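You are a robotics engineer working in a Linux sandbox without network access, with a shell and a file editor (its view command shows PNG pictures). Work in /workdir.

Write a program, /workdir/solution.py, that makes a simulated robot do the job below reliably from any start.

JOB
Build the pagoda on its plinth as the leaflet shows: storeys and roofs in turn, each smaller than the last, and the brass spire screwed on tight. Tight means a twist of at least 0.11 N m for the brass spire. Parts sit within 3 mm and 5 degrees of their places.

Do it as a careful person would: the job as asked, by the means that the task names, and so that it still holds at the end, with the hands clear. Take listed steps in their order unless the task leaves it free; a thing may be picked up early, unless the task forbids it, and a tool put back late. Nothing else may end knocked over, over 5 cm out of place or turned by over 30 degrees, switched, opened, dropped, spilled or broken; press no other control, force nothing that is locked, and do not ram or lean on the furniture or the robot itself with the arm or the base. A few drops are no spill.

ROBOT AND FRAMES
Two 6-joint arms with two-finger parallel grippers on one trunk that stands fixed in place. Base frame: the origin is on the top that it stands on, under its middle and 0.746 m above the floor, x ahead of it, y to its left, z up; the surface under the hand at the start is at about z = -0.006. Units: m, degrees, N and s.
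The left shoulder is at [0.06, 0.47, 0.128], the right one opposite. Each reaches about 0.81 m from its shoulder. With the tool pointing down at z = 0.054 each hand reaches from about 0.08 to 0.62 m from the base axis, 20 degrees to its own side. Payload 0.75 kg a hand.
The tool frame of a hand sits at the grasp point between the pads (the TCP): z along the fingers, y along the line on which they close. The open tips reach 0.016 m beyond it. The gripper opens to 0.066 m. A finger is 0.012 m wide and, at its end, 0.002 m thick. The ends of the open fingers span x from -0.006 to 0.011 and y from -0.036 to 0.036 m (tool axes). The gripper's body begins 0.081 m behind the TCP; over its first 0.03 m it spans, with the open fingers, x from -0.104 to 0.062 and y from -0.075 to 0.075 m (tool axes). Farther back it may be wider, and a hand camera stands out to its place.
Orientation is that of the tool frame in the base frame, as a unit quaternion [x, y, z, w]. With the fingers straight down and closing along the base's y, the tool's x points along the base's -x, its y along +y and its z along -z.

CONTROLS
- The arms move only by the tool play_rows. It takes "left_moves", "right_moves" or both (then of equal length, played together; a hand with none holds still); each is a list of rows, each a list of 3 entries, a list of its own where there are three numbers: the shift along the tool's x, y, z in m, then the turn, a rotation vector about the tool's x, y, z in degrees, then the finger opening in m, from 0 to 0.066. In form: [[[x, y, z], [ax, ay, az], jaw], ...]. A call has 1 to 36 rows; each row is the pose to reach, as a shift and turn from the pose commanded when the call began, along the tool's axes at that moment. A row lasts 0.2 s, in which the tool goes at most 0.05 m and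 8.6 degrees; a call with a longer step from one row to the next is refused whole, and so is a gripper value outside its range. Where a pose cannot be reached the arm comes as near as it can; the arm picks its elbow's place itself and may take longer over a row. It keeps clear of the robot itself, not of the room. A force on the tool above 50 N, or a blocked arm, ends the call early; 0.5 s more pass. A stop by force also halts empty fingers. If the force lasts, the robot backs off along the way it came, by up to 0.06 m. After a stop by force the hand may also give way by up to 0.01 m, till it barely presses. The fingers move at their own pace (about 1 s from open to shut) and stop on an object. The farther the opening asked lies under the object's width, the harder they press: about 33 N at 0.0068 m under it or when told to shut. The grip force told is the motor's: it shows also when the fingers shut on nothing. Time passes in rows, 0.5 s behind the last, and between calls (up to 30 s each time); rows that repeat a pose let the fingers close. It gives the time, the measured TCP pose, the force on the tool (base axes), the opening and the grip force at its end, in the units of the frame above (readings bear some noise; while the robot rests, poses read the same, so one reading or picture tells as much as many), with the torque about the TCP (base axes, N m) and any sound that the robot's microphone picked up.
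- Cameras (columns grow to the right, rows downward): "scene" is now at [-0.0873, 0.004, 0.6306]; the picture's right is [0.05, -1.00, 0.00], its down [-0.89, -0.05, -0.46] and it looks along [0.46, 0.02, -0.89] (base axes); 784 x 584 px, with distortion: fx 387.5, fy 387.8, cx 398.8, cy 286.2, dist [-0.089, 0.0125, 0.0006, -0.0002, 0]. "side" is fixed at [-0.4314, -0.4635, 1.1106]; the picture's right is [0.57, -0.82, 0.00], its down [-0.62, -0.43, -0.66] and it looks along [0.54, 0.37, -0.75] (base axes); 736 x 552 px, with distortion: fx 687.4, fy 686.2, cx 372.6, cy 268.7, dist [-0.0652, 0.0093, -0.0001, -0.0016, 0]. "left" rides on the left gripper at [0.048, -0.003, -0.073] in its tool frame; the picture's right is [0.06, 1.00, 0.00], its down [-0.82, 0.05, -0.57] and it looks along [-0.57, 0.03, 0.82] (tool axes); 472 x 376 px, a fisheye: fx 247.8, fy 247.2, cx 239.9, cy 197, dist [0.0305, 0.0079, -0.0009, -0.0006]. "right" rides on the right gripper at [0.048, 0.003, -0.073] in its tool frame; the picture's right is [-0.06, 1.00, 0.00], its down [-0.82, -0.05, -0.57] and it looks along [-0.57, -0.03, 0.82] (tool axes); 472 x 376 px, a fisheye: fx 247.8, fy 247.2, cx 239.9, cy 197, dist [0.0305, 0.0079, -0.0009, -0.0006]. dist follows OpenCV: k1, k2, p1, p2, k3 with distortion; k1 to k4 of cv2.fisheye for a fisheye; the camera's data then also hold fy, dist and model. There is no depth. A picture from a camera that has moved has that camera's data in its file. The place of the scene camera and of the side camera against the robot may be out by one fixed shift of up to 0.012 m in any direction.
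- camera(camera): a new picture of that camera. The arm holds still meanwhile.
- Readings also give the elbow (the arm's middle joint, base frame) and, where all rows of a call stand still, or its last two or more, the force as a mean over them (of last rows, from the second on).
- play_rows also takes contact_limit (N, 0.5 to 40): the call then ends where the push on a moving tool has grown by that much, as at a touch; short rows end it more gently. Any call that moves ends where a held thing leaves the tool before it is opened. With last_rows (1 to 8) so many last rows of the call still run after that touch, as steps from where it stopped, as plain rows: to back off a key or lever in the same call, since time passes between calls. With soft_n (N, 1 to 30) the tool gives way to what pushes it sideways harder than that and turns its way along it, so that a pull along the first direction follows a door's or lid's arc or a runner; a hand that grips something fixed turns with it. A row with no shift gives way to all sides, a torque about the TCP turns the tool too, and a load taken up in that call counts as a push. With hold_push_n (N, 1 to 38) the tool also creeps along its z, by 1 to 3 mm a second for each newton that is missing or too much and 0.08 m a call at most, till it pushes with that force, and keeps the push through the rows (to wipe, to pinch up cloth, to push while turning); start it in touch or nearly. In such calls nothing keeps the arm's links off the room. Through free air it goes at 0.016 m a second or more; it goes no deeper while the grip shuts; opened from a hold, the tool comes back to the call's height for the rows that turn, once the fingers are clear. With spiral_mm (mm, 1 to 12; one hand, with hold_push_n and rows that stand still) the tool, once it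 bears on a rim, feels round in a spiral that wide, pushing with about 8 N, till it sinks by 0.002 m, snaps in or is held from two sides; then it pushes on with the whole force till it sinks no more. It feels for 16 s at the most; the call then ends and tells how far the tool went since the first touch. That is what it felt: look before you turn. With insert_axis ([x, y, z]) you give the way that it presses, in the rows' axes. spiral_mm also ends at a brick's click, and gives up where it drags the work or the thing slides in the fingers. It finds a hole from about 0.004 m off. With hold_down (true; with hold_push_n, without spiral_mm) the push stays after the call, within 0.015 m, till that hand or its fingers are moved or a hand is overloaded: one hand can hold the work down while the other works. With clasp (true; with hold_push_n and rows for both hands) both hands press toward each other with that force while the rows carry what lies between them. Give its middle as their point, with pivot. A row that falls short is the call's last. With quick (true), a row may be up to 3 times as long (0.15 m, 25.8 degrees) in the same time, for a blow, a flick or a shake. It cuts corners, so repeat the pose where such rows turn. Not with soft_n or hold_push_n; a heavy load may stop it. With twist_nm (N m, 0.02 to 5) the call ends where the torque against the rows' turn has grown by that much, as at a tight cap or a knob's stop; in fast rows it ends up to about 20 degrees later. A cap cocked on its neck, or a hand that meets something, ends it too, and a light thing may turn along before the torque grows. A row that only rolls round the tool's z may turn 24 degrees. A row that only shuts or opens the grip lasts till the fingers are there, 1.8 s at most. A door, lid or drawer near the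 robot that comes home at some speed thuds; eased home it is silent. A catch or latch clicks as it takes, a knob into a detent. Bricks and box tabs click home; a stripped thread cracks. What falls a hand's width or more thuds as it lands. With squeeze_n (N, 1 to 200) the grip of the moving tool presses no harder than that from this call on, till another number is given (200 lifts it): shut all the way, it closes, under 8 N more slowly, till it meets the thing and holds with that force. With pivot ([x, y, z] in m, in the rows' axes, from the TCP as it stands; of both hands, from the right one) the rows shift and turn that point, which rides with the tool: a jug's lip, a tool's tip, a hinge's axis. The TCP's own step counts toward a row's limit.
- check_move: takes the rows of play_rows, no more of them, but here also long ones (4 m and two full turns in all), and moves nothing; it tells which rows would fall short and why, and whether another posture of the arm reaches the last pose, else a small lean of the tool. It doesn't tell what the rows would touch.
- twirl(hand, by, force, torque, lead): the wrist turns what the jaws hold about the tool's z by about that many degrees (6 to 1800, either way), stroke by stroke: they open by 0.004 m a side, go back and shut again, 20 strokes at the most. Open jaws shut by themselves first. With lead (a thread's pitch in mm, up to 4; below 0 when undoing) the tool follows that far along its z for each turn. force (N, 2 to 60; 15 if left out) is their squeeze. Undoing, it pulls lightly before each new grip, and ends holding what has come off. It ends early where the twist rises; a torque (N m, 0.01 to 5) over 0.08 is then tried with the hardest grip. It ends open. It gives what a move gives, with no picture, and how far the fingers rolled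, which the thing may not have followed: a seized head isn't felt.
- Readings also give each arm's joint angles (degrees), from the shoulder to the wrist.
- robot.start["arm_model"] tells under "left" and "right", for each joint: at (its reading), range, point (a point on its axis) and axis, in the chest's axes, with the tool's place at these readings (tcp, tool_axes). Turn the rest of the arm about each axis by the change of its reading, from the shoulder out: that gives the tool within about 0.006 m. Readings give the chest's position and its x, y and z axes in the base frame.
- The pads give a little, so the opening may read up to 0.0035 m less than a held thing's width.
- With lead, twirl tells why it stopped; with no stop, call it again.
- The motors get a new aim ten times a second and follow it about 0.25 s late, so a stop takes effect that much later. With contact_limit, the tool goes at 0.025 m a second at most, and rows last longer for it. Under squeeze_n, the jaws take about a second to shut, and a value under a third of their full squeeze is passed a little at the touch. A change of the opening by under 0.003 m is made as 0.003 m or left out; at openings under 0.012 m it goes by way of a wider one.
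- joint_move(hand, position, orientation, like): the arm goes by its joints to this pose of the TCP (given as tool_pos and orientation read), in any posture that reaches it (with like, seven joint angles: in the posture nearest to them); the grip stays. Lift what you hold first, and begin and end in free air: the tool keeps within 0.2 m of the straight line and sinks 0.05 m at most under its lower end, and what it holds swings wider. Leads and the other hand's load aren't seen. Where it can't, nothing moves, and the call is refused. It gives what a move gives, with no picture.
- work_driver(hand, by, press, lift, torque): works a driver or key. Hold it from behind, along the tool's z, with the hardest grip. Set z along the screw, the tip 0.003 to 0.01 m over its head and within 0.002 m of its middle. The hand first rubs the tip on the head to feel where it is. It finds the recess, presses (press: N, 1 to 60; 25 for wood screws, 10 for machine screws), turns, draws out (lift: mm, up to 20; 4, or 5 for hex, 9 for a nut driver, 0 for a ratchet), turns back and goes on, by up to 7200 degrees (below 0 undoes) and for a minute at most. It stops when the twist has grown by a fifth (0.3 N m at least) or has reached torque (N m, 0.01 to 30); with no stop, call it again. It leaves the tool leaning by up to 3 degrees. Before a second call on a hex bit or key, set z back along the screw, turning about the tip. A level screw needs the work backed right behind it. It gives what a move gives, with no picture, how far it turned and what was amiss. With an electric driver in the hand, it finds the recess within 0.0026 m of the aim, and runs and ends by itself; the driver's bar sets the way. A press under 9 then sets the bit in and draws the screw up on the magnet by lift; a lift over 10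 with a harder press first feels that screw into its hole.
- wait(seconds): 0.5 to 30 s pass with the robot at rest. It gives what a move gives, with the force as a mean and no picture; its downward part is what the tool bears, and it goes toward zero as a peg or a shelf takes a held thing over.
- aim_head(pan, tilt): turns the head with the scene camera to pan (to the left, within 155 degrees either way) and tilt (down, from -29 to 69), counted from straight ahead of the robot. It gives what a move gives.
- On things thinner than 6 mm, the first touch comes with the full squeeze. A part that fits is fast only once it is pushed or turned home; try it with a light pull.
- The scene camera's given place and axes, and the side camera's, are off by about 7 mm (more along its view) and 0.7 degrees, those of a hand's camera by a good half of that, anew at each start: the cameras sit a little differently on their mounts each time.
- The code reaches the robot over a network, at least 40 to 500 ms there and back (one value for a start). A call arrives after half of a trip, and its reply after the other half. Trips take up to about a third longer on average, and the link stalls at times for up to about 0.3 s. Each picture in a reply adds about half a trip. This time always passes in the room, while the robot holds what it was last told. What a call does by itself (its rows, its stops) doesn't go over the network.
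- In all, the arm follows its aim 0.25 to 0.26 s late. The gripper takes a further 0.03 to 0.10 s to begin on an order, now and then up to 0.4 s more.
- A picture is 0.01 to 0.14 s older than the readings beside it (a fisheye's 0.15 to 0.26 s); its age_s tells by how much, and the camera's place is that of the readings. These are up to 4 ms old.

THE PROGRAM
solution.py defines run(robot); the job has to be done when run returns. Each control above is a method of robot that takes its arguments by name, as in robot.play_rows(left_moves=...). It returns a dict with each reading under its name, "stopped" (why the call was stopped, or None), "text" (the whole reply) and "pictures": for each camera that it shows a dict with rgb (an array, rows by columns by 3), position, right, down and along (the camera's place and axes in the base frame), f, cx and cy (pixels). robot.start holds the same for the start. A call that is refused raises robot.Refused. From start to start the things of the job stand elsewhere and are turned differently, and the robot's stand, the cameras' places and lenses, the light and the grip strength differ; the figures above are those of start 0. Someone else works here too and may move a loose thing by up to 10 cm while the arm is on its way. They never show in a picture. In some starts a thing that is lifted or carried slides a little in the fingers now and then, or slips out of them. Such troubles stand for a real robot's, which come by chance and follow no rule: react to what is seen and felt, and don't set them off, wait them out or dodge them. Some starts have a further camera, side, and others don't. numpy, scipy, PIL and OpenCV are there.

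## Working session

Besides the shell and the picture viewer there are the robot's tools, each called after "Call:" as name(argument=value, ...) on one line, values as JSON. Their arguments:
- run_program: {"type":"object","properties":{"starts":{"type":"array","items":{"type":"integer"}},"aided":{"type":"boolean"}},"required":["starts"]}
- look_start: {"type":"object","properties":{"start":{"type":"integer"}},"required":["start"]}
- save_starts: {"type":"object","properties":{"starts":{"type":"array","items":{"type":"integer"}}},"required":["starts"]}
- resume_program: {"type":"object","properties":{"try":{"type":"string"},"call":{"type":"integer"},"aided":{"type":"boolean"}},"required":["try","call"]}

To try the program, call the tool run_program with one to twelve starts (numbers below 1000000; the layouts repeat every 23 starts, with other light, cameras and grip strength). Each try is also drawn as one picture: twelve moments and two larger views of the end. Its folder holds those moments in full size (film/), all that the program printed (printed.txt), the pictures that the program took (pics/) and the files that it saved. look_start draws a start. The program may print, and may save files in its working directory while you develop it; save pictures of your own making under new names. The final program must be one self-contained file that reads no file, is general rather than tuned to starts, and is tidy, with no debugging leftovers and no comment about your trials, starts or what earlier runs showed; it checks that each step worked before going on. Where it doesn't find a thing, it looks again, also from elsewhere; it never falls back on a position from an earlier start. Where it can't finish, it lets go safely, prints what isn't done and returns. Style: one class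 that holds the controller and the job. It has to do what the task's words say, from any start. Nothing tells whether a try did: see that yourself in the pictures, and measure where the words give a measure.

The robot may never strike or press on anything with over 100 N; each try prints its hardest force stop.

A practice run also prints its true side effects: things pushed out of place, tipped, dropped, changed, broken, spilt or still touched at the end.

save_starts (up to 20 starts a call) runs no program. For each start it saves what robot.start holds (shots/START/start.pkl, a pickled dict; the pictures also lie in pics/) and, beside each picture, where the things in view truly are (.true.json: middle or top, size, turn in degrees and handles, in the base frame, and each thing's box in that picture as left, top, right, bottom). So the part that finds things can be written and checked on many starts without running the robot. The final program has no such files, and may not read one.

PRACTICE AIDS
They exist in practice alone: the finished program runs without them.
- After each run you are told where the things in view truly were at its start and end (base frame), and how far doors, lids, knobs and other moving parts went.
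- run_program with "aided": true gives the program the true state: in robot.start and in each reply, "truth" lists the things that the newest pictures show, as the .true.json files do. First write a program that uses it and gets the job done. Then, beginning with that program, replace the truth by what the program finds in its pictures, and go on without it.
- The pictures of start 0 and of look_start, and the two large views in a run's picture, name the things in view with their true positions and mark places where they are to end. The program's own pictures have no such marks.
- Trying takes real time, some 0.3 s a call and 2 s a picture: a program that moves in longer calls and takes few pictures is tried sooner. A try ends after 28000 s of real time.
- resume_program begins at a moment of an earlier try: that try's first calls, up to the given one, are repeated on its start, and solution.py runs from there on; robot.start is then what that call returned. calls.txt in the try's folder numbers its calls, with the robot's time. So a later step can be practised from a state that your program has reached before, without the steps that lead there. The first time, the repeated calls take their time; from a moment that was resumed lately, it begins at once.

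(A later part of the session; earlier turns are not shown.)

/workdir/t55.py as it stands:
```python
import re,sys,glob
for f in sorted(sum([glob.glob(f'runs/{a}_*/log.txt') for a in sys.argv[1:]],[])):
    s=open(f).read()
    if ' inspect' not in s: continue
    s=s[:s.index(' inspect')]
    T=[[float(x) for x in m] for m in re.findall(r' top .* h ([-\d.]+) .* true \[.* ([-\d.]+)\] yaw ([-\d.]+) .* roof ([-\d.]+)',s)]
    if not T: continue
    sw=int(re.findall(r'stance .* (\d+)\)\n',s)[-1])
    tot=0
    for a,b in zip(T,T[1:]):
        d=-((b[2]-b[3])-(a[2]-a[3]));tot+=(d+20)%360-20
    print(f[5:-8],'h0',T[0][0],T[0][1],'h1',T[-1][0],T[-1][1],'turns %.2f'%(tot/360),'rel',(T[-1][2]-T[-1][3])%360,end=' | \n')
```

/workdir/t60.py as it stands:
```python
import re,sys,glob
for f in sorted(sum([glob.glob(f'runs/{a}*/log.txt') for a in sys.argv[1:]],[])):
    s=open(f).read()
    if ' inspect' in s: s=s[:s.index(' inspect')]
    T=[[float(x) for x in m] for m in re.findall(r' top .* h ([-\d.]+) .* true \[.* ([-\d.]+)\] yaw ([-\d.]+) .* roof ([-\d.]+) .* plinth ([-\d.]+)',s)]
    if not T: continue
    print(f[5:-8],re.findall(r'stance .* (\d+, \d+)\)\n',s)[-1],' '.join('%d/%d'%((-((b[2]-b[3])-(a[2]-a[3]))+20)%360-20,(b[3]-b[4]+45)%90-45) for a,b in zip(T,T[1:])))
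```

Call:
run_program(starts=[320,322,324,326,328,330,332,334,336,339,342,344], aided=true)

```text
start 320: the program ran to its end; ended at 1336 s after 799 calls; force stops 0; side effects: none; picture: runs/060_start320/film.png
truly, at the start (base frame, m): pagoda plinth middle [0.424, -0.065, 0.013], turned -172.0 degrees; largest pagoda storey middle [0.172, -0.307, 0.012], turned -50.0 degrees; largest pagoda roof middle [0.422, 0.371, 0.011], turned 168.0 degrees; second largest pagoda storey middle [0.174, 0.244, 0.012], turned -113.0 degrees; second largest pagoda roof middle [0.397, 0.158, 0.011], turned -101.0 degrees; second smallest pagoda storey middle [0.271, 0.015, 0.012], turned -153.0 degrees; second smallest pagoda roof middle [0.252, 0.437, 0.011], turned 36.0 degrees; smallest pagoda storey middle [0.268, 0.084, 0.012], turned -88.0 degrees; smallest pagoda roof middle [0.393, -0.246, 0.011], turned -70.0 degrees; brass spire middle [0.608, -0.154, 0.0], turned 117.0 degrees; pagoda leaflet middle [0.7, 0.126, 0.125], turned -90.0 degrees
truly, at the end (base frame, m): pagoda plinth middle [0.426, -0.063, 0.013], turned -174.0 degrees; largest pagoda storey middle [0.425, -0.063, 0.043], turned -84.0 degrees; largest pagoda roof middle [0.425, -0.063, 0.072], turned -174.0 degrees; second largest pagoda storey middle [0.425, -0.063, 0.101], turned -173.0 degrees; second largest pagoda roof middle [0.426, -0.063, 0.13], turned -84.0 degrees; second smallest pagoda storey middle [0.425, -0.063, 0.159], turned -83.0 degrees; second smallest pagoda roof middle [0.425, -0.063, 0.188], turned 8.0 degrees; smallest pagoda storey middle [0.425, -0.063, 0.217], turned -83.0 degrees; smallest pagoda roof middle [0.425, -0.064, 0.245],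 turned -174.0 degrees; brass spire middle [0.425, -0.064, 0.283], turned -150.0 degrees
394 Trouble: the spire needs another grip
799 The pagoda is built; the twist on the spire read 0.32 N m.

start 322: the program ran to its end; ended at 1061 s after 607 calls; force stops 0; side effects: none; picture: runs/060_start322/film.png
truly, at the start (base frame, m): pagoda plinth middle [0.163, -0.02, 0.014], turned 166.0 degrees; largest pagoda storey middle [0.059, -0.274, 0.014], turned 168.0 degrees; largest pagoda roof middle [0.477, 0.429, 0.013], turned 164.0 degrees; second largest pagoda storey middle [0.312, 0.31, 0.014], turned 17.0 degrees; second largest pagoda roof middle [0.349, -0.035, 0.013], turned 53.0 degrees; second smallest pagoda storey middle [0.214, -0.262, 0.014], turned 155.0 degrees; second smallest pagoda roof middle [0.227, 0.208, 0.013], turned 72.0 degrees; smallest pagoda storey middle [0.543, 0.29, 0.014], turned 79.0 degrees; smallest pagoda roof middle [0.371, -0.3, 0.012], turned 157.0 degrees; brass spire middle [0.446, -0.126, 0.002], turned -88.0 degrees; pagoda leaflet middle [0.631, -0.016, 0.126], turned -106.0 degrees
truly, at the end (base frame, m): pagoda plinth middle [0.163, -0.02, 0.014], turned 166.0 degrees; largest pagoda storey middle [0.163, -0.02, 0.045], turned 166.0 degrees; largest pagoda roof middle [0.163, -0.021, 0.074], turned 76.0 degrees; second largest pagoda storey middle [0.164, -0.02, 0.103], turned -14.0 degrees; second largest pagoda roof middle [0.164, -0.02, 0.132], turned -14.0 degrees; second smallest pagoda storey middle [0.164, -0.02, 0.161], turned 166.0 degrees; second smallest pagoda roof middle [0.163, -0.019, 0.19], turned -14.0 degrees; smallest pagoda storey middle [0.163, -0.019,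 0.219], turned -14.0 degrees; smallest pagoda roof middle [0.164, -0.019, 0.247], turned 166.0 degrees; brass spire middle [0.164, -0.019, 0.284], turned -173.0 degrees; notebook middle [0.521, -0.6, 0.0], turned -107.0 degrees
607 The pagoda is built; the twist on the spire read 0.38 N m.

start 324: the program ran to its end; ended at 1140 s after 583 calls; force stops 0; side effects: none; picture: runs/060_start324/film.png
truly, at the start (base frame, m): pagoda plinth middle [0.208, -0.058, 0.017], turned -93.0 degrees; largest pagoda storey middle [0.427, -0.508, 0.017], turned -175.0 degrees; largest pagoda roof middle [0.441, 0.303, 0.016], turned 61.0 degrees; second largest pagoda storey middle [0.192, 0.35, 0.017], turned -17.0 degrees; second largest pagoda roof middle [0.423, -0.011, 0.016], turned 31.0 degrees; second smallest pagoda storey middle [0.254, -0.272, 0.017], turned 16.0 degrees; second smallest pagoda roof middle [0.133, 0.087, 0.016], turned 179.0 degrees; smallest pagoda storey middle [0.337, 0.122, 0.017], turned -149.0 degrees; smallest pagoda roof middle [0.136, -0.332, 0.015], turned 166.0 degrees; brass spire middle [0.408, -0.181, 0.005], turned -31.0 degrees; pagoda leaflet middle [0.629, -0.132, 0.13], turned -90.0 degrees
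truly, at the end (base frame, m): pagoda plinth middle [0.208, -0.058, 0.017], turned -93.0 degrees; largest pagoda storey middle [0.208, -0.058, 0.048], turned -94.0 degrees; largest pagoda roof middle [0.208, -0.059, 0.077], turned -4.0 degrees; second largest pagoda storey middle [0.208, -0.059, 0.106], turned 176.0 degrees; second largest pagoda roof middle [0.208, -0.059, 0.135], turned -3.0 degrees; second smallest pagoda storey middle [0.209, -0.059, 0.164], turned 85.0 degrees; second smallest pagoda roof middle [0.209, -0.058, 0.193], turned -95.0 degrees; smallest pagoda storey middle [0.209, -0.059, 0.222], turned -93.0 degrees; smallest pagoda roof middle [0.209, -0.058, 0.25], turned -93.0 degrees; brass spire middle [0.209, -0.058, 0.288], turned -92.0 degrees; notebook middle [0.57, -0.69, 0.003], turned -101.0 degrees
583 The pagoda is built; the twist on the spire read 0.35 N m.

start 326: the program ran to its end; ended at 1346 s after 677 calls; force stops 0; side effects: none; picture: runs/060_start326/film.png
truly, at the start (base frame, m): pagoda plinth middle [0.116, 0.177, 0.011], turned 134.0 degrees; largest pagoda storey middle [0.454, -0.169, 0.011], turned 13.0 degrees; largest pagoda roof middle [0.458, 0.548, 0.01], turned 94.0 degrees; second largest pagoda storey middle [0.248, 0.489, 0.011], turned 74.0 degrees; second largest pagoda roof middle [0.378, 0.065, 0.01], turned -98.0 degrees; second smallest pagoda storey middle [0.329, -0.243, 0.011], turned 0.0 degrees; second smallest pagoda roof middle [0.347, 0.312, 0.01], turned -42.0 degrees; smallest pagoda storey middle [0.498, 0.215, 0.011], turned 154.0 degrees; smallest pagoda roof middle [0.333, -0.113, 0.009], turned 8.0 degrees; brass spire middle [0.294, 0.175, -0.001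], turned -130.0 degrees; notebook middle [0.701, -0.413, -0.003], turned -93.0 degrees
truly, at the end (base frame, m): pagoda plinth middle [0.117, 0.176, 0.011], turned 132.0 degrees; largest pagoda storey middle [0.117, 0.176, 0.042], turned -48.0 degrees; largest pagoda roof middle [0.117, 0.177, 0.071], turned 42.0 degrees; second largest pagoda storey middle [0.117, 0.177, 0.1], turned 42.0 degrees; second largest pagoda roof middle [0.117, 0.178, 0.129], turned -138.0 degrees; second smallest pagoda storey middle [0.117, 0.178, 0.158], turned 41.0 degrees; second smallest pagoda roof middle [0.116, 0.177, 0.187], turned 130.0 degrees; smallest pagoda storey middle [0.116, 0.177, 0.216], turned 42.0 degrees; smallest pagoda roof middle [0.116, 0.178, 0.244], turned -48.0 degrees; brass spire middle [0.116, 0.178, 0.281], turned 99.0 degrees
267 Trouble: the left arm stopped short: stopped in row 6 (left hand): the held thing left the tool; the commanded
364 Trouble: the left arm stopped short: stopped in row 6 (left hand): the held thing left the tool; the commanded
447 Trouble: the left arm stopped short: stopped in row 5 (left hand): the held thing left the tool; the commanded
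677 The pagoda is built; the twist on the spire read 0.29 N m.

start 328: the program ran to its end; ended at 1231 s after 692 calls; force stops 0; side effects: none; picture: runs/060_start328/film.png
truly, at the start (base frame, m): pagoda plinth middle [0.337, 0.159, 0.014], turned -169.0 degrees; largest pagoda storey middle [0.272, -0.194, 0.014], turned -86.0 degrees; largest pagoda roof middle [0.308, 0.488, 0.013], turned -11.0 degrees; second largest pagoda storey middle [0.379, 0.317, 0.014], turned -159.0 degrees; second largest pagoda roof middle [0.341, -0.026, 0.013], turned 149.0 degrees; second smallest pagoda storey middle [0.434, -0.145, 0.014], turned -150.0 degrees; second smallest pagoda roof middle [0.137, 0.205, 0.013], turned 160.0 degrees; smallest pagoda storey middle [0.465, 0.406, 0.014], turned -164.0 degrees; smallest pagoda roof middle [0.169, -0.296, 0.012], turned 3.0 degrees; brass spire middle [0.38, -0.291, 0.002], turned -139.0 degrees; notebook middle [0.665, -0.439, 0.0], turned -96.0 degrees; pagoda leaflet middle [0.623, 0.076, 0.126], turned -82.0 degrees
truly, at the end (base frame, m): pagoda plinth middle [0.337, 0.159, 0.014], turned -169.0 degrees; largest pagoda storey middle [0.337, 0.159, 0.045], turned 11.0 degrees; largest pagoda roof middle [0.337, 0.16, 0.074], turned -79.0 degrees; second largest pagoda storey middle [0.337, 0.16, 0.103], turned -169.0 degrees; second largest pagoda roof middle [0.337, 0.16, 0.132], turned 101.0 degrees; second smallest pagoda storey middle [0.336, 0.16, 0.161], turned -168.0 degrees; second smallest pagoda roof middle [0.337, 0.16, 0.19], turned -169.0 degrees; smallest pagoda storey middle [0.337, 0.16, 0.219], turned 101.0 degrees; smallest pagoda roof middle [0.337, 0.159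, 0.247], turned -79.0 degrees; brass spire middle [0.337, 0.159, 0.284], turned -128.0 degrees
150 Trouble: the left arm stopped short: stopped in row 5 (left hand): the held thing left the tool; the commanded
276 Trouble: the left arm stopped short: stopped in row 5 (left hand): the held thing left the tool; the commanded
373 Trouble: the right arm stopped short: stopped in row 6 (right hand): the held thing left the tool; the command
692 The pagoda is built; the twist on the spire read 0.32 N m.

start 330: the program ran to its end; ended at 1193 s after 684 calls; force stops 0; side effects: none; picture: runs/060_start330/film.png
truly, at the start (base frame, m): pagoda plinth middle [0.215, 0.187, 0.011], turned -8.0 degrees; largest pagoda storey middle [0.138, -0.053, 0.01], turned 61.0 degrees; largest pagoda roof middle [0.502, 0.507, 0.009], turned -78.0 degrees; second largest pagoda storey middle [0.348, 0.403, 0.01], turned -134.0 degrees; second largest pagoda roof middle [0.425, -0.041, 0.009], turned -48.0 degrees; second smallest pagoda storey middle [0.197, -0.289, 0.01], turned 167.0 degrees; second smallest pagoda roof middle [0.455, 0.103, 0.009], turned -82.0 degrees; smallest pagoda storey middle [0.411, 0.296, 0.01], turned 156.0 degrees; smallest pagoda roof middle [0.028, -0.276, 0.009], turned -4.0 degrees; brass spire middle [0.254, -0.122, -0.002], turned -163.0 degrees; pagoda leaflet middle [0.682, 0.021, 0.123], turned -105.0 degrees
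truly, at the end (base frame, m): pagoda plinth middle [0.215, 0.18, 0.011], turned -13.0 degrees; largest pagoda storey middle [0.215, 0.181, 0.041], turned 76.0 degrees; largest pagoda roof middle [0.215, 0.181, 0.07], turned 166.0 degrees; second largest pagoda storey middle [0.215, 0.182, 0.099], turned 166.0 degrees; second largest pagoda roof middle [0.215, 0.182, 0.128], turned -104.0 degrees; second smallest pagoda storey middle [0.214, 0.182, 0.157], turned 76.0 degrees; second smallest pagoda roof middle [0.214, 0.182, 0.186], turned -105.0 degrees; smallest pagoda storey middle [0.214, 0.182, 0.215], turned 77.0 degrees; smallest pagoda roof middle [0.214, 0.182, 0.244], turned -103.0 degrees; brass spire middle [0.214, 0.182, 0.281], turned -90.0 degrees; notebook middle [0.555, -0.578, -0.003], turned 71.0 degrees
31 Trouble: the left arm stopped short: stopped in row 7 (left hand): the held thing left the tool; the commanded
439 Trouble: the right arm stopped short: stopped in row 5 (right hand): the held thing left the tool; the command
684 The pagoda is built; the twist on the spire read 0.30 N m.

start 332: the program ran to its end; ended at 1212 s after 614 calls; force stops 0; side effects: none; picture: runs/060_start332/film.png
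truly, at the start (base frame, m): pagoda plinth middle [0.22, -0.012, 0.014], turned 2.0 degrees; largest pagoda storey middle [0.32, -0.474, 0.014], turned -112.0 degrees; largest pagoda roof middle [0.455, 0.303, 0.013], turned 121.0 degrees; second largest pagoda storey middle [0.427, 0.05, 0.014], turned -28.0 degrees; second largest pagoda roof middle [0.493, -0.114, 0.013], turned 119.0 degrees; second smallest pagoda storey middle [0.497, -0.402, 0.014], turned -90.0 degrees; second smallest pagoda roof middle [0.138, 0.266, 0.013], turned -120.0 degrees; smallest pagoda storey middle [0.247, -0.188, 0.014], turned 103.0 degrees; smallest pagoda roof middle [0.341, -0.309, 0.012], turned 4.0 degrees; brass spire middle [0.192, -0.288, 0.002], turned 162.0 degrees; pagoda leaflet middle [0.692, 0.037, 0.126], turned -81.0 degrees
truly, at the end (base frame, m): pagoda plinth middle [0.217, -0.014, 0.014], turned -8.0 degrees; largest pagoda storey middle [0.218, -0.014, 0.045], turned -8.0 degrees; largest pagoda roof middle [0.217, -0.015, 0.074], turned 82.0 degrees; second largest pagoda storey middle [0.217, -0.015, 0.102], turned -99.0 degrees; second largest pagoda roof middle [0.217, -0.015, 0.131], turned 173.0 degrees; second smallest pagoda storey middle [0.217, -0.014, 0.16], turned -7.0 degrees; second smallest pagoda roof middle [0.218, -0.014, 0.189], turned 174.0 degrees; smallest pagoda storey middle [0.218, -0.014, 0.218], turned 83.0 degrees; smallest pagoda roof middle [0.218, -0.014, 0.247], turned 83.0 degrees; brass spire middle [0.218, -0.014, 0.284], turned -139.0 degrees
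614 The pagoda is built; the twist on the spire read 0.30 N m.

start 334: the program ran to its end; ended at 1061 s after 601 calls; force stops 0; side effects: none; picture: runs/060_start334/film.png
truly, at the start (base frame, m): pagoda plinth middle [0.205, -0.015, 0.014], turned -65.0 degrees; largest pagoda storey middle [0.066, -0.284, 0.013], turned -125.0 degrees; largest pagoda roof middle [0.432, 0.299, 0.012], turned -70.0 degrees; second largest pagoda storey middle [0.231, 0.195, 0.013], turned 64.0 degrees; second largest pagoda roof middle [0.246, -0.484, 0.012], turned -77.0 degrees; second smallest pagoda storey middle [0.37, -0.278, 0.013], turned 164.0 degrees; second smallest pagoda roof middle [0.35, 0.131, 0.012], turned 154.0 degrees; smallest pagoda storey middle [0.177, 0.276, 0.013], turned 164.0 degrees; smallest pagoda roof middle [0.118, -0.161, 0.012], turned -25.0 degrees; brass spire middle [0.34, -0.188, 0.001], turned 125.0 degrees; pagoda leaflet middle [0.665, -0.01, 0.126], turned -99.0 degrees
truly, at the end (base frame, m): pagoda plinth middle [0.203, -0.015, 0.014], turned -73.0 degrees; largest pagoda storey middle [0.203, -0.015, 0.044], turned -74.0 degrees; largest pagoda roof middle [0.203, -0.015, 0.073], turned -164.0 degrees; second largest pagoda storey middle [0.202, -0.015, 0.102], turned 16.0 degrees; second largest pagoda roof middle [0.202, -0.015, 0.131], turned 17.0 degrees; second smallest pagoda storey middle [0.202, -0.014, 0.16], turned -164.0 degrees; second smallest pagoda roof middle [0.202, -0.015, 0.189], turned 108.0 degrees; smallest pagoda storey middle [0.202, -0.014, 0.218], turned 108.0 degrees; smallest pagoda roof middle [0.203, -0.014, 0.246], turned 107.0 degrees; brass spire middle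 [0.203, -0.014, 0.284], turned -141.0 degrees; notebook middle [0.529, -0.689, 0.0], turned -107.0 degrees
601 The pagoda is built; the twist on the spire read 0.37 N m.

start 336: the program ran to its end; ended at 1237 s after 640 calls; force stops 0; side effects: none; picture: runs/060_start336/film.png
truly, at the start (base frame, m): pagoda plinth middle [0.252, -0.008, 0.02], turned 94.0 degrees; largest pagoda storey middle [0.148, -0.252, 0.02], turned -54.0 degrees; largest pagoda roof middle [0.41, 0.347, 0.019], turned 83.0 degrees; second largest pagoda storey middle [0.173, 0.346, 0.02], turned 84.0 degrees; second largest pagoda roof middle [0.485, -0.06, 0.019], turned -154.0 degrees; second smallest pagoda storey middle [0.272, -0.22, 0.02], turned 117.0 degrees; second smallest pagoda roof middle [0.481, 0.181, 0.019], turned 173.0 degrees; smallest pagoda storey middle [0.329, 0.22, 0.02], turned -25.0 degrees; smallest pagoda roof middle [0.493, -0.416, 0.018], turned 103.0 degrees; brass spire middle [0.357, -0.264, 0.008], turned 119.0 degrees; pagoda leaflet middle [0.722, 0.074, 0.132], turned -85.0 degrees
truly, at the end (base frame, m): pagoda plinth middle [0.252, -0.008, 0.02], turned 94.0 degrees; largest pagoda storey middle [0.252, -0.008, 0.051], turned 2.0 degrees; largest pagoda roof middle [0.251, -0.008, 0.08], turned 3.0 degrees; second largest pagoda storey middle [0.251, -0.008, 0.109], turned -177.0 degrees; second largest pagoda roof middle [0.252, -0.008, 0.137], turned -85.0 degrees; second smallest pagoda storey middle [0.251, -0.008, 0.166], turned -176.0 degrees; second smallest pagoda roof middle [0.251, -0.008, 0.195], turned 93.0 degrees; smallest pagoda storey middle [0.251, -0.007, 0.224], turned 5.0 degrees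; smallest pagoda roof middle [0.252, -0.008, 0.253], turned -175.0 degrees; brass spire middle [0.252, -0.008, 0.29], turned -171.0 degrees
640 The pagoda is built; the twist on the spire read 0.34 N m.

start 339: the program ran to its end; ended at 1551 s after 701 calls; force stops 0; side effects: none; picture: runs/060_start339/film.png
truly, at the start (base frame, m): pagoda plinth middle [0.341, -0.059, 0.018], turned -6.0 degrees; largest pagoda storey middle [0.027, -0.184, 0.017], turned 7.0 degrees; largest pagoda roof middle [0.327, 0.463, 0.016], turned 6.0 degrees; second largest pagoda storey middle [0.212, 0.24, 0.017], turned 25.0 degrees; second largest pagoda roof middle [0.25, -0.239, 0.016], turned -98.0 degrees; second smallest pagoda storey middle [0.069, -0.303, 0.017], turned 148.0 degrees; second smallest pagoda roof middle [0.305, 0.105, 0.016], turned -75.0 degrees; smallest pagoda storey middle [0.162, 0.014, 0.017], turned -124.0 degrees; smallest pagoda roof middle [0.219, -0.385, 0.016], turned 165.0 degrees; brass spire middle [0.13, -0.091, 0.005], turned 90.0 degrees; pagoda leaflet middle [0.583, -0.033, 0.13], turned -76.0 degrees; notebook middle [0.606, -0.583, 0.004], turned -97.0 degrees
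truly, at the end (base frame, m): pagoda plinth middle [0.341, -0.059, 0.018], turned -6.0 degrees; largest pagoda storey middle [0.341, -0.059, 0.048], turned -4.0 degrees; largest pagoda roof middle [0.341, -0.058, 0.077], turned -4.0 degrees; second largest pagoda storey middle [0.34, -0.058, 0.106], turned -5.0 degrees; second largest pagoda roof middle [0.34, -0.058, 0.135], turned -96.0 degrees; second smallest pagoda storey middle [0.34, -0.058, 0.164], turned 174.0 degrees; second smallest pagoda roof middle [0.34, -0.059, 0.193], turned -5.0 degrees; smallest pagoda storey middle [0.34, -0.058, 0.222], turned -96.0 degrees; smallest pagoda roof middle [0.34, -0.058, 0.251], turned 84.0 degrees; brass spire middle [0.34, -0.058, 0.288], turned 32.0 degrees; notebook middle [0.606, -0.583, 0.004], turned -97.0 degrees
70 Trouble: the left arm stopped short: stopped in row 5 (left hand): the held thing left the tool; the commanded
130 Trouble: the left arm stopped short: stopped in row 5 (left hand): the held thing left the tool; the commanded
701 The pagoda is built; the twist on the spire read 0.30 N m.

start 342: the program ran to its end; ended at 1345 s after 627 calls; force stops 0; side effects: none; picture: runs/060_start342/film.png
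truly, at the start (base frame, m): pagoda plinth middle [0.187, 0.004, 0.02], turned -112.0 degrees; largest pagoda storey middle [0.298, -0.24, 0.02], turned -168.0 degrees; largest pagoda roof middle [0.383, 0.404, 0.019], turned 158.0 degrees; second largest pagoda storey middle [0.35, 0.049, 0.02], turned -82.0 degrees; second largest pagoda roof middle [0.147, -0.179, 0.019], turned -71.0 degrees; second smallest pagoda storey middle [0.269, -0.369, 0.02], turned -161.0 degrees; second smallest pagoda roof middle [0.224, 0.209, 0.019], turned 61.0 degrees; smallest pagoda storey middle [0.19, 0.353, 0.02], turned -148.0 degrees; smallest pagoda roof middle [0.379, -0.053, 0.018], turned -87.0 degrees; brass spire middle [0.343, -0.153, 0.008], turned -98.0 degrees; pagoda leaflet middle [0.6, 0.035, 0.132], turned -83.0 degrees
truly, at the end (base frame, m): pagoda plinth middle [0.187, 0.004, 0.02], turned -112.0 degrees; largest pagoda storey middle [0.187, 0.004, 0.051], turned -112.0 degrees; largest pagoda roof middle [0.186, 0.004, 0.08], turned 157.0 degrees; second largest pagoda storey middle [0.187, 0.004, 0.109], turned 67.0 degrees; second largest pagoda roof middle [0.187, 0.004, 0.138], turned -111.0 degrees; second smallest pagoda storey middle [0.187, 0.004, 0.167], turned -111.0 degrees; second smallest pagoda roof middle [0.186, 0.004, 0.196], turned -21.0 degrees; smallest pagoda storey middle [0.186, 0.004, 0.225], turned 68.0 degrees; smallest pagoda roof middle [0.186, 0.004, 0.253], turned -112.0 degrees; brass spire middle [0.186, 0.004, 0.29], turned -129.0 degrees; pen pot middle [0.522, 0.7, 0.049], turned -79.0 degrees
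66 Trouble: the left arm stopped short: stopped in row 5 (left hand): the held thing left the tool; the commanded
627 The pagoda is built; the twist on the spire read 0.30 N m.

start 344: the program ran to its end; ended at 1271 s after 720 calls; force stops 0; side effects: none; picture: runs/060_start344/film.png
truly, at the start (base frame, m): pagoda plinth middle [0.4, -0.074, 0.016], turned 143.0 degrees; largest pagoda storey middle [0.525, 0.07, 0.015], turned 89.0 degrees; largest pagoda roof middle [0.334, 0.473, 0.014], turned -119.0 degrees; second largest pagoda storey middle [0.198, 0.307, 0.015], turned -107.0 degrees; second largest pagoda roof middle [0.197, -0.268, 0.014], turned 126.0 degrees; second smallest pagoda storey middle [0.403, -0.324, 0.015], turned -31.0 degrees; second smallest pagoda roof middle [0.324, 0.21, 0.014], turned 4.0 degrees; smallest pagoda storey middle [0.435, 0.093, 0.015], turned 89.0 degrees; smallest pagoda roof middle [0.54, -0.24, 0.014], turned 131.0 degrees; brass spire middle [0.291, 0.074, 0.003], turned 136.0 degrees; pagoda leaflet middle [0.681, 0.166, 0.128], turned -80.0 degrees
truly, at the end (base frame, m): pagoda plinth middle [0.4, -0.074, 0.016], turned 143.0 degrees; largest pagoda storey middle [0.4, -0.074, 0.046], turned 53.0 degrees; largest pagoda roof middle [0.4, -0.074, 0.075], turned 143.0 degrees; second largest pagoda storey middle [0.4, -0.075, 0.104], turned 143.0 degrees; second largest pagoda roof middle [0.4, -0.075, 0.133], turned 143.0 degrees; second smallest pagoda storey middle [0.4, -0.075, 0.162], turned -36.0 degrees; second smallest pagoda roof middle [0.399, -0.075, 0.191], turned 55.0 degrees; smallest pagoda storey middle [0.399, -0.075, 0.22], turned 55.0 degrees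; smallest pagoda roof middle [0.399, -0.075, 0.249], turned 143.0 degrees; brass spire middle [0.399, -0.075, 0.286], turned -109.0 degrees
720 The pagoda is built; the twist on the spire read 0.31 N m.
```

```bash
cd /workdir && python3 t55.py 060; python3 t60.py 060; cp -r src src_060
```

```text
060_start320 h0 5.9 6.0 h1 -0.2 0.0 turns 6.00 rel 25.0 | 
060_start322 h0 6.0 5.0 h1 -0.5 -1.0 turns 6.00 rel 21.0 | 
060_start324 h0 4.5 6.0 h1 -0.4 0.0 turns 6.00 rel 2.0 | 
060_start326 h0 5.4 5.0 h1 -0.1 -0.0 turns 6.00 rel 147.0 | 
060_start328 h0 6.0 5.0 h1 -0.2 -1.0 turns 6.00 rel 311.0 | 
060_start330 h0 6.0 6.0 h1 -0.1 1.0 turns 6.00 rel 13.0 | 
060_start332 h0 6.2 6.0 h1 0.1 0.0 turns 6.00 rel 137.0 | 
060_start334 h0 6.2 6.0 h1 -0.2 0.0 turns 6.00 rel 112.0 | 
060_start336 h0 6.1 6.0 h1 0.2 0.0 turns 6.00 rel 5.0 | 
060_start339 h0 6.3 6.0 h1 -0.1 0.0 turns 6.00 rel 309.0 | 
060_start342 h0 5.5 5.0 h1 -0.0 -1.0 turns 6.00 rel 343.0 | 
060_start344 h0 5.9 6.0 h1 -0.0 0.0 turns 6.00 rel 108.0 | 
060_start320 25, 50 0/0 98/-2 99/-2 98/-4 99/-5 100/-5 99/-5 99/-5 99/-6 101/-5 100/-5 99/-5 99/-5 100/-5 100/-5 99/-4 99/-5 99/-5 99/-5 102/-4 98/-6 99/-7 74/-22
060_start322 0, 150 0/1 285/-13 274/5 288/-7 290/-14 293/-20 299/-19 298/-19 133/-13
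060_start324 0, 150 0/1 289/-10 296/-12 297/-14 299/-13 295/-17 296/-20 297/-22 91/-22
060_start326 0, 150 0/1 296/-3 294/-8 296/-11 297/-13 298/-15 294/-20 297/-22 88/-23
060_start328 0, 150 0/0 290/-8 295/-11 296/-15 299/-16 296/-18 298/-21 298/-22 88/-21
060_start330 0, 150 0/0 295/-4 294/-9 299/-10 298/-11 298/-11 298/-12 294/-16 84/-23
060_start332 0, 150 0/0 277/-16 299/-22 300/-21 288/-21 311/-23 317/-21 313/-22 55/-21
060_start334 0, 150 0/1 280/-17 296/-19 297/-22 294/-21 300/-22 297/-20 297/-23 98/-22
060_start336 20, 70 0/-1 139/-2 140/-2 140/-2 139/-2 139/-3 139/-3 139/-3 138/-4 140/-4 139/-5 138/-6 139/-7 138/-9 139/-10 140/-11 74/-15
060_start339 15, 70 0/0 139/-1 138/-3 140/-3 137/-5 138/-6 138/-7 139/-7 135/-7 136/-8 137/-9 138/-10 139/-10 137/-11 139/-12 140/-13 90/-16
060_start342 10, 80 0/-3 159/-5 152/-7 158/-9 155/-10 160/-11 156/-13 159/-14 156/-14 159/-16 156/-16 167/-18 140/-15 153/-20 130/-23
060_start344 30, 70 0/1 137/-1 139/-2 139/-2 138/-4 140/-4 139/-4 138/-5 139/-5 140/-5 140/-5 138/-6 139/-6 140/-6 139/-8 105/-11 110/-14
```

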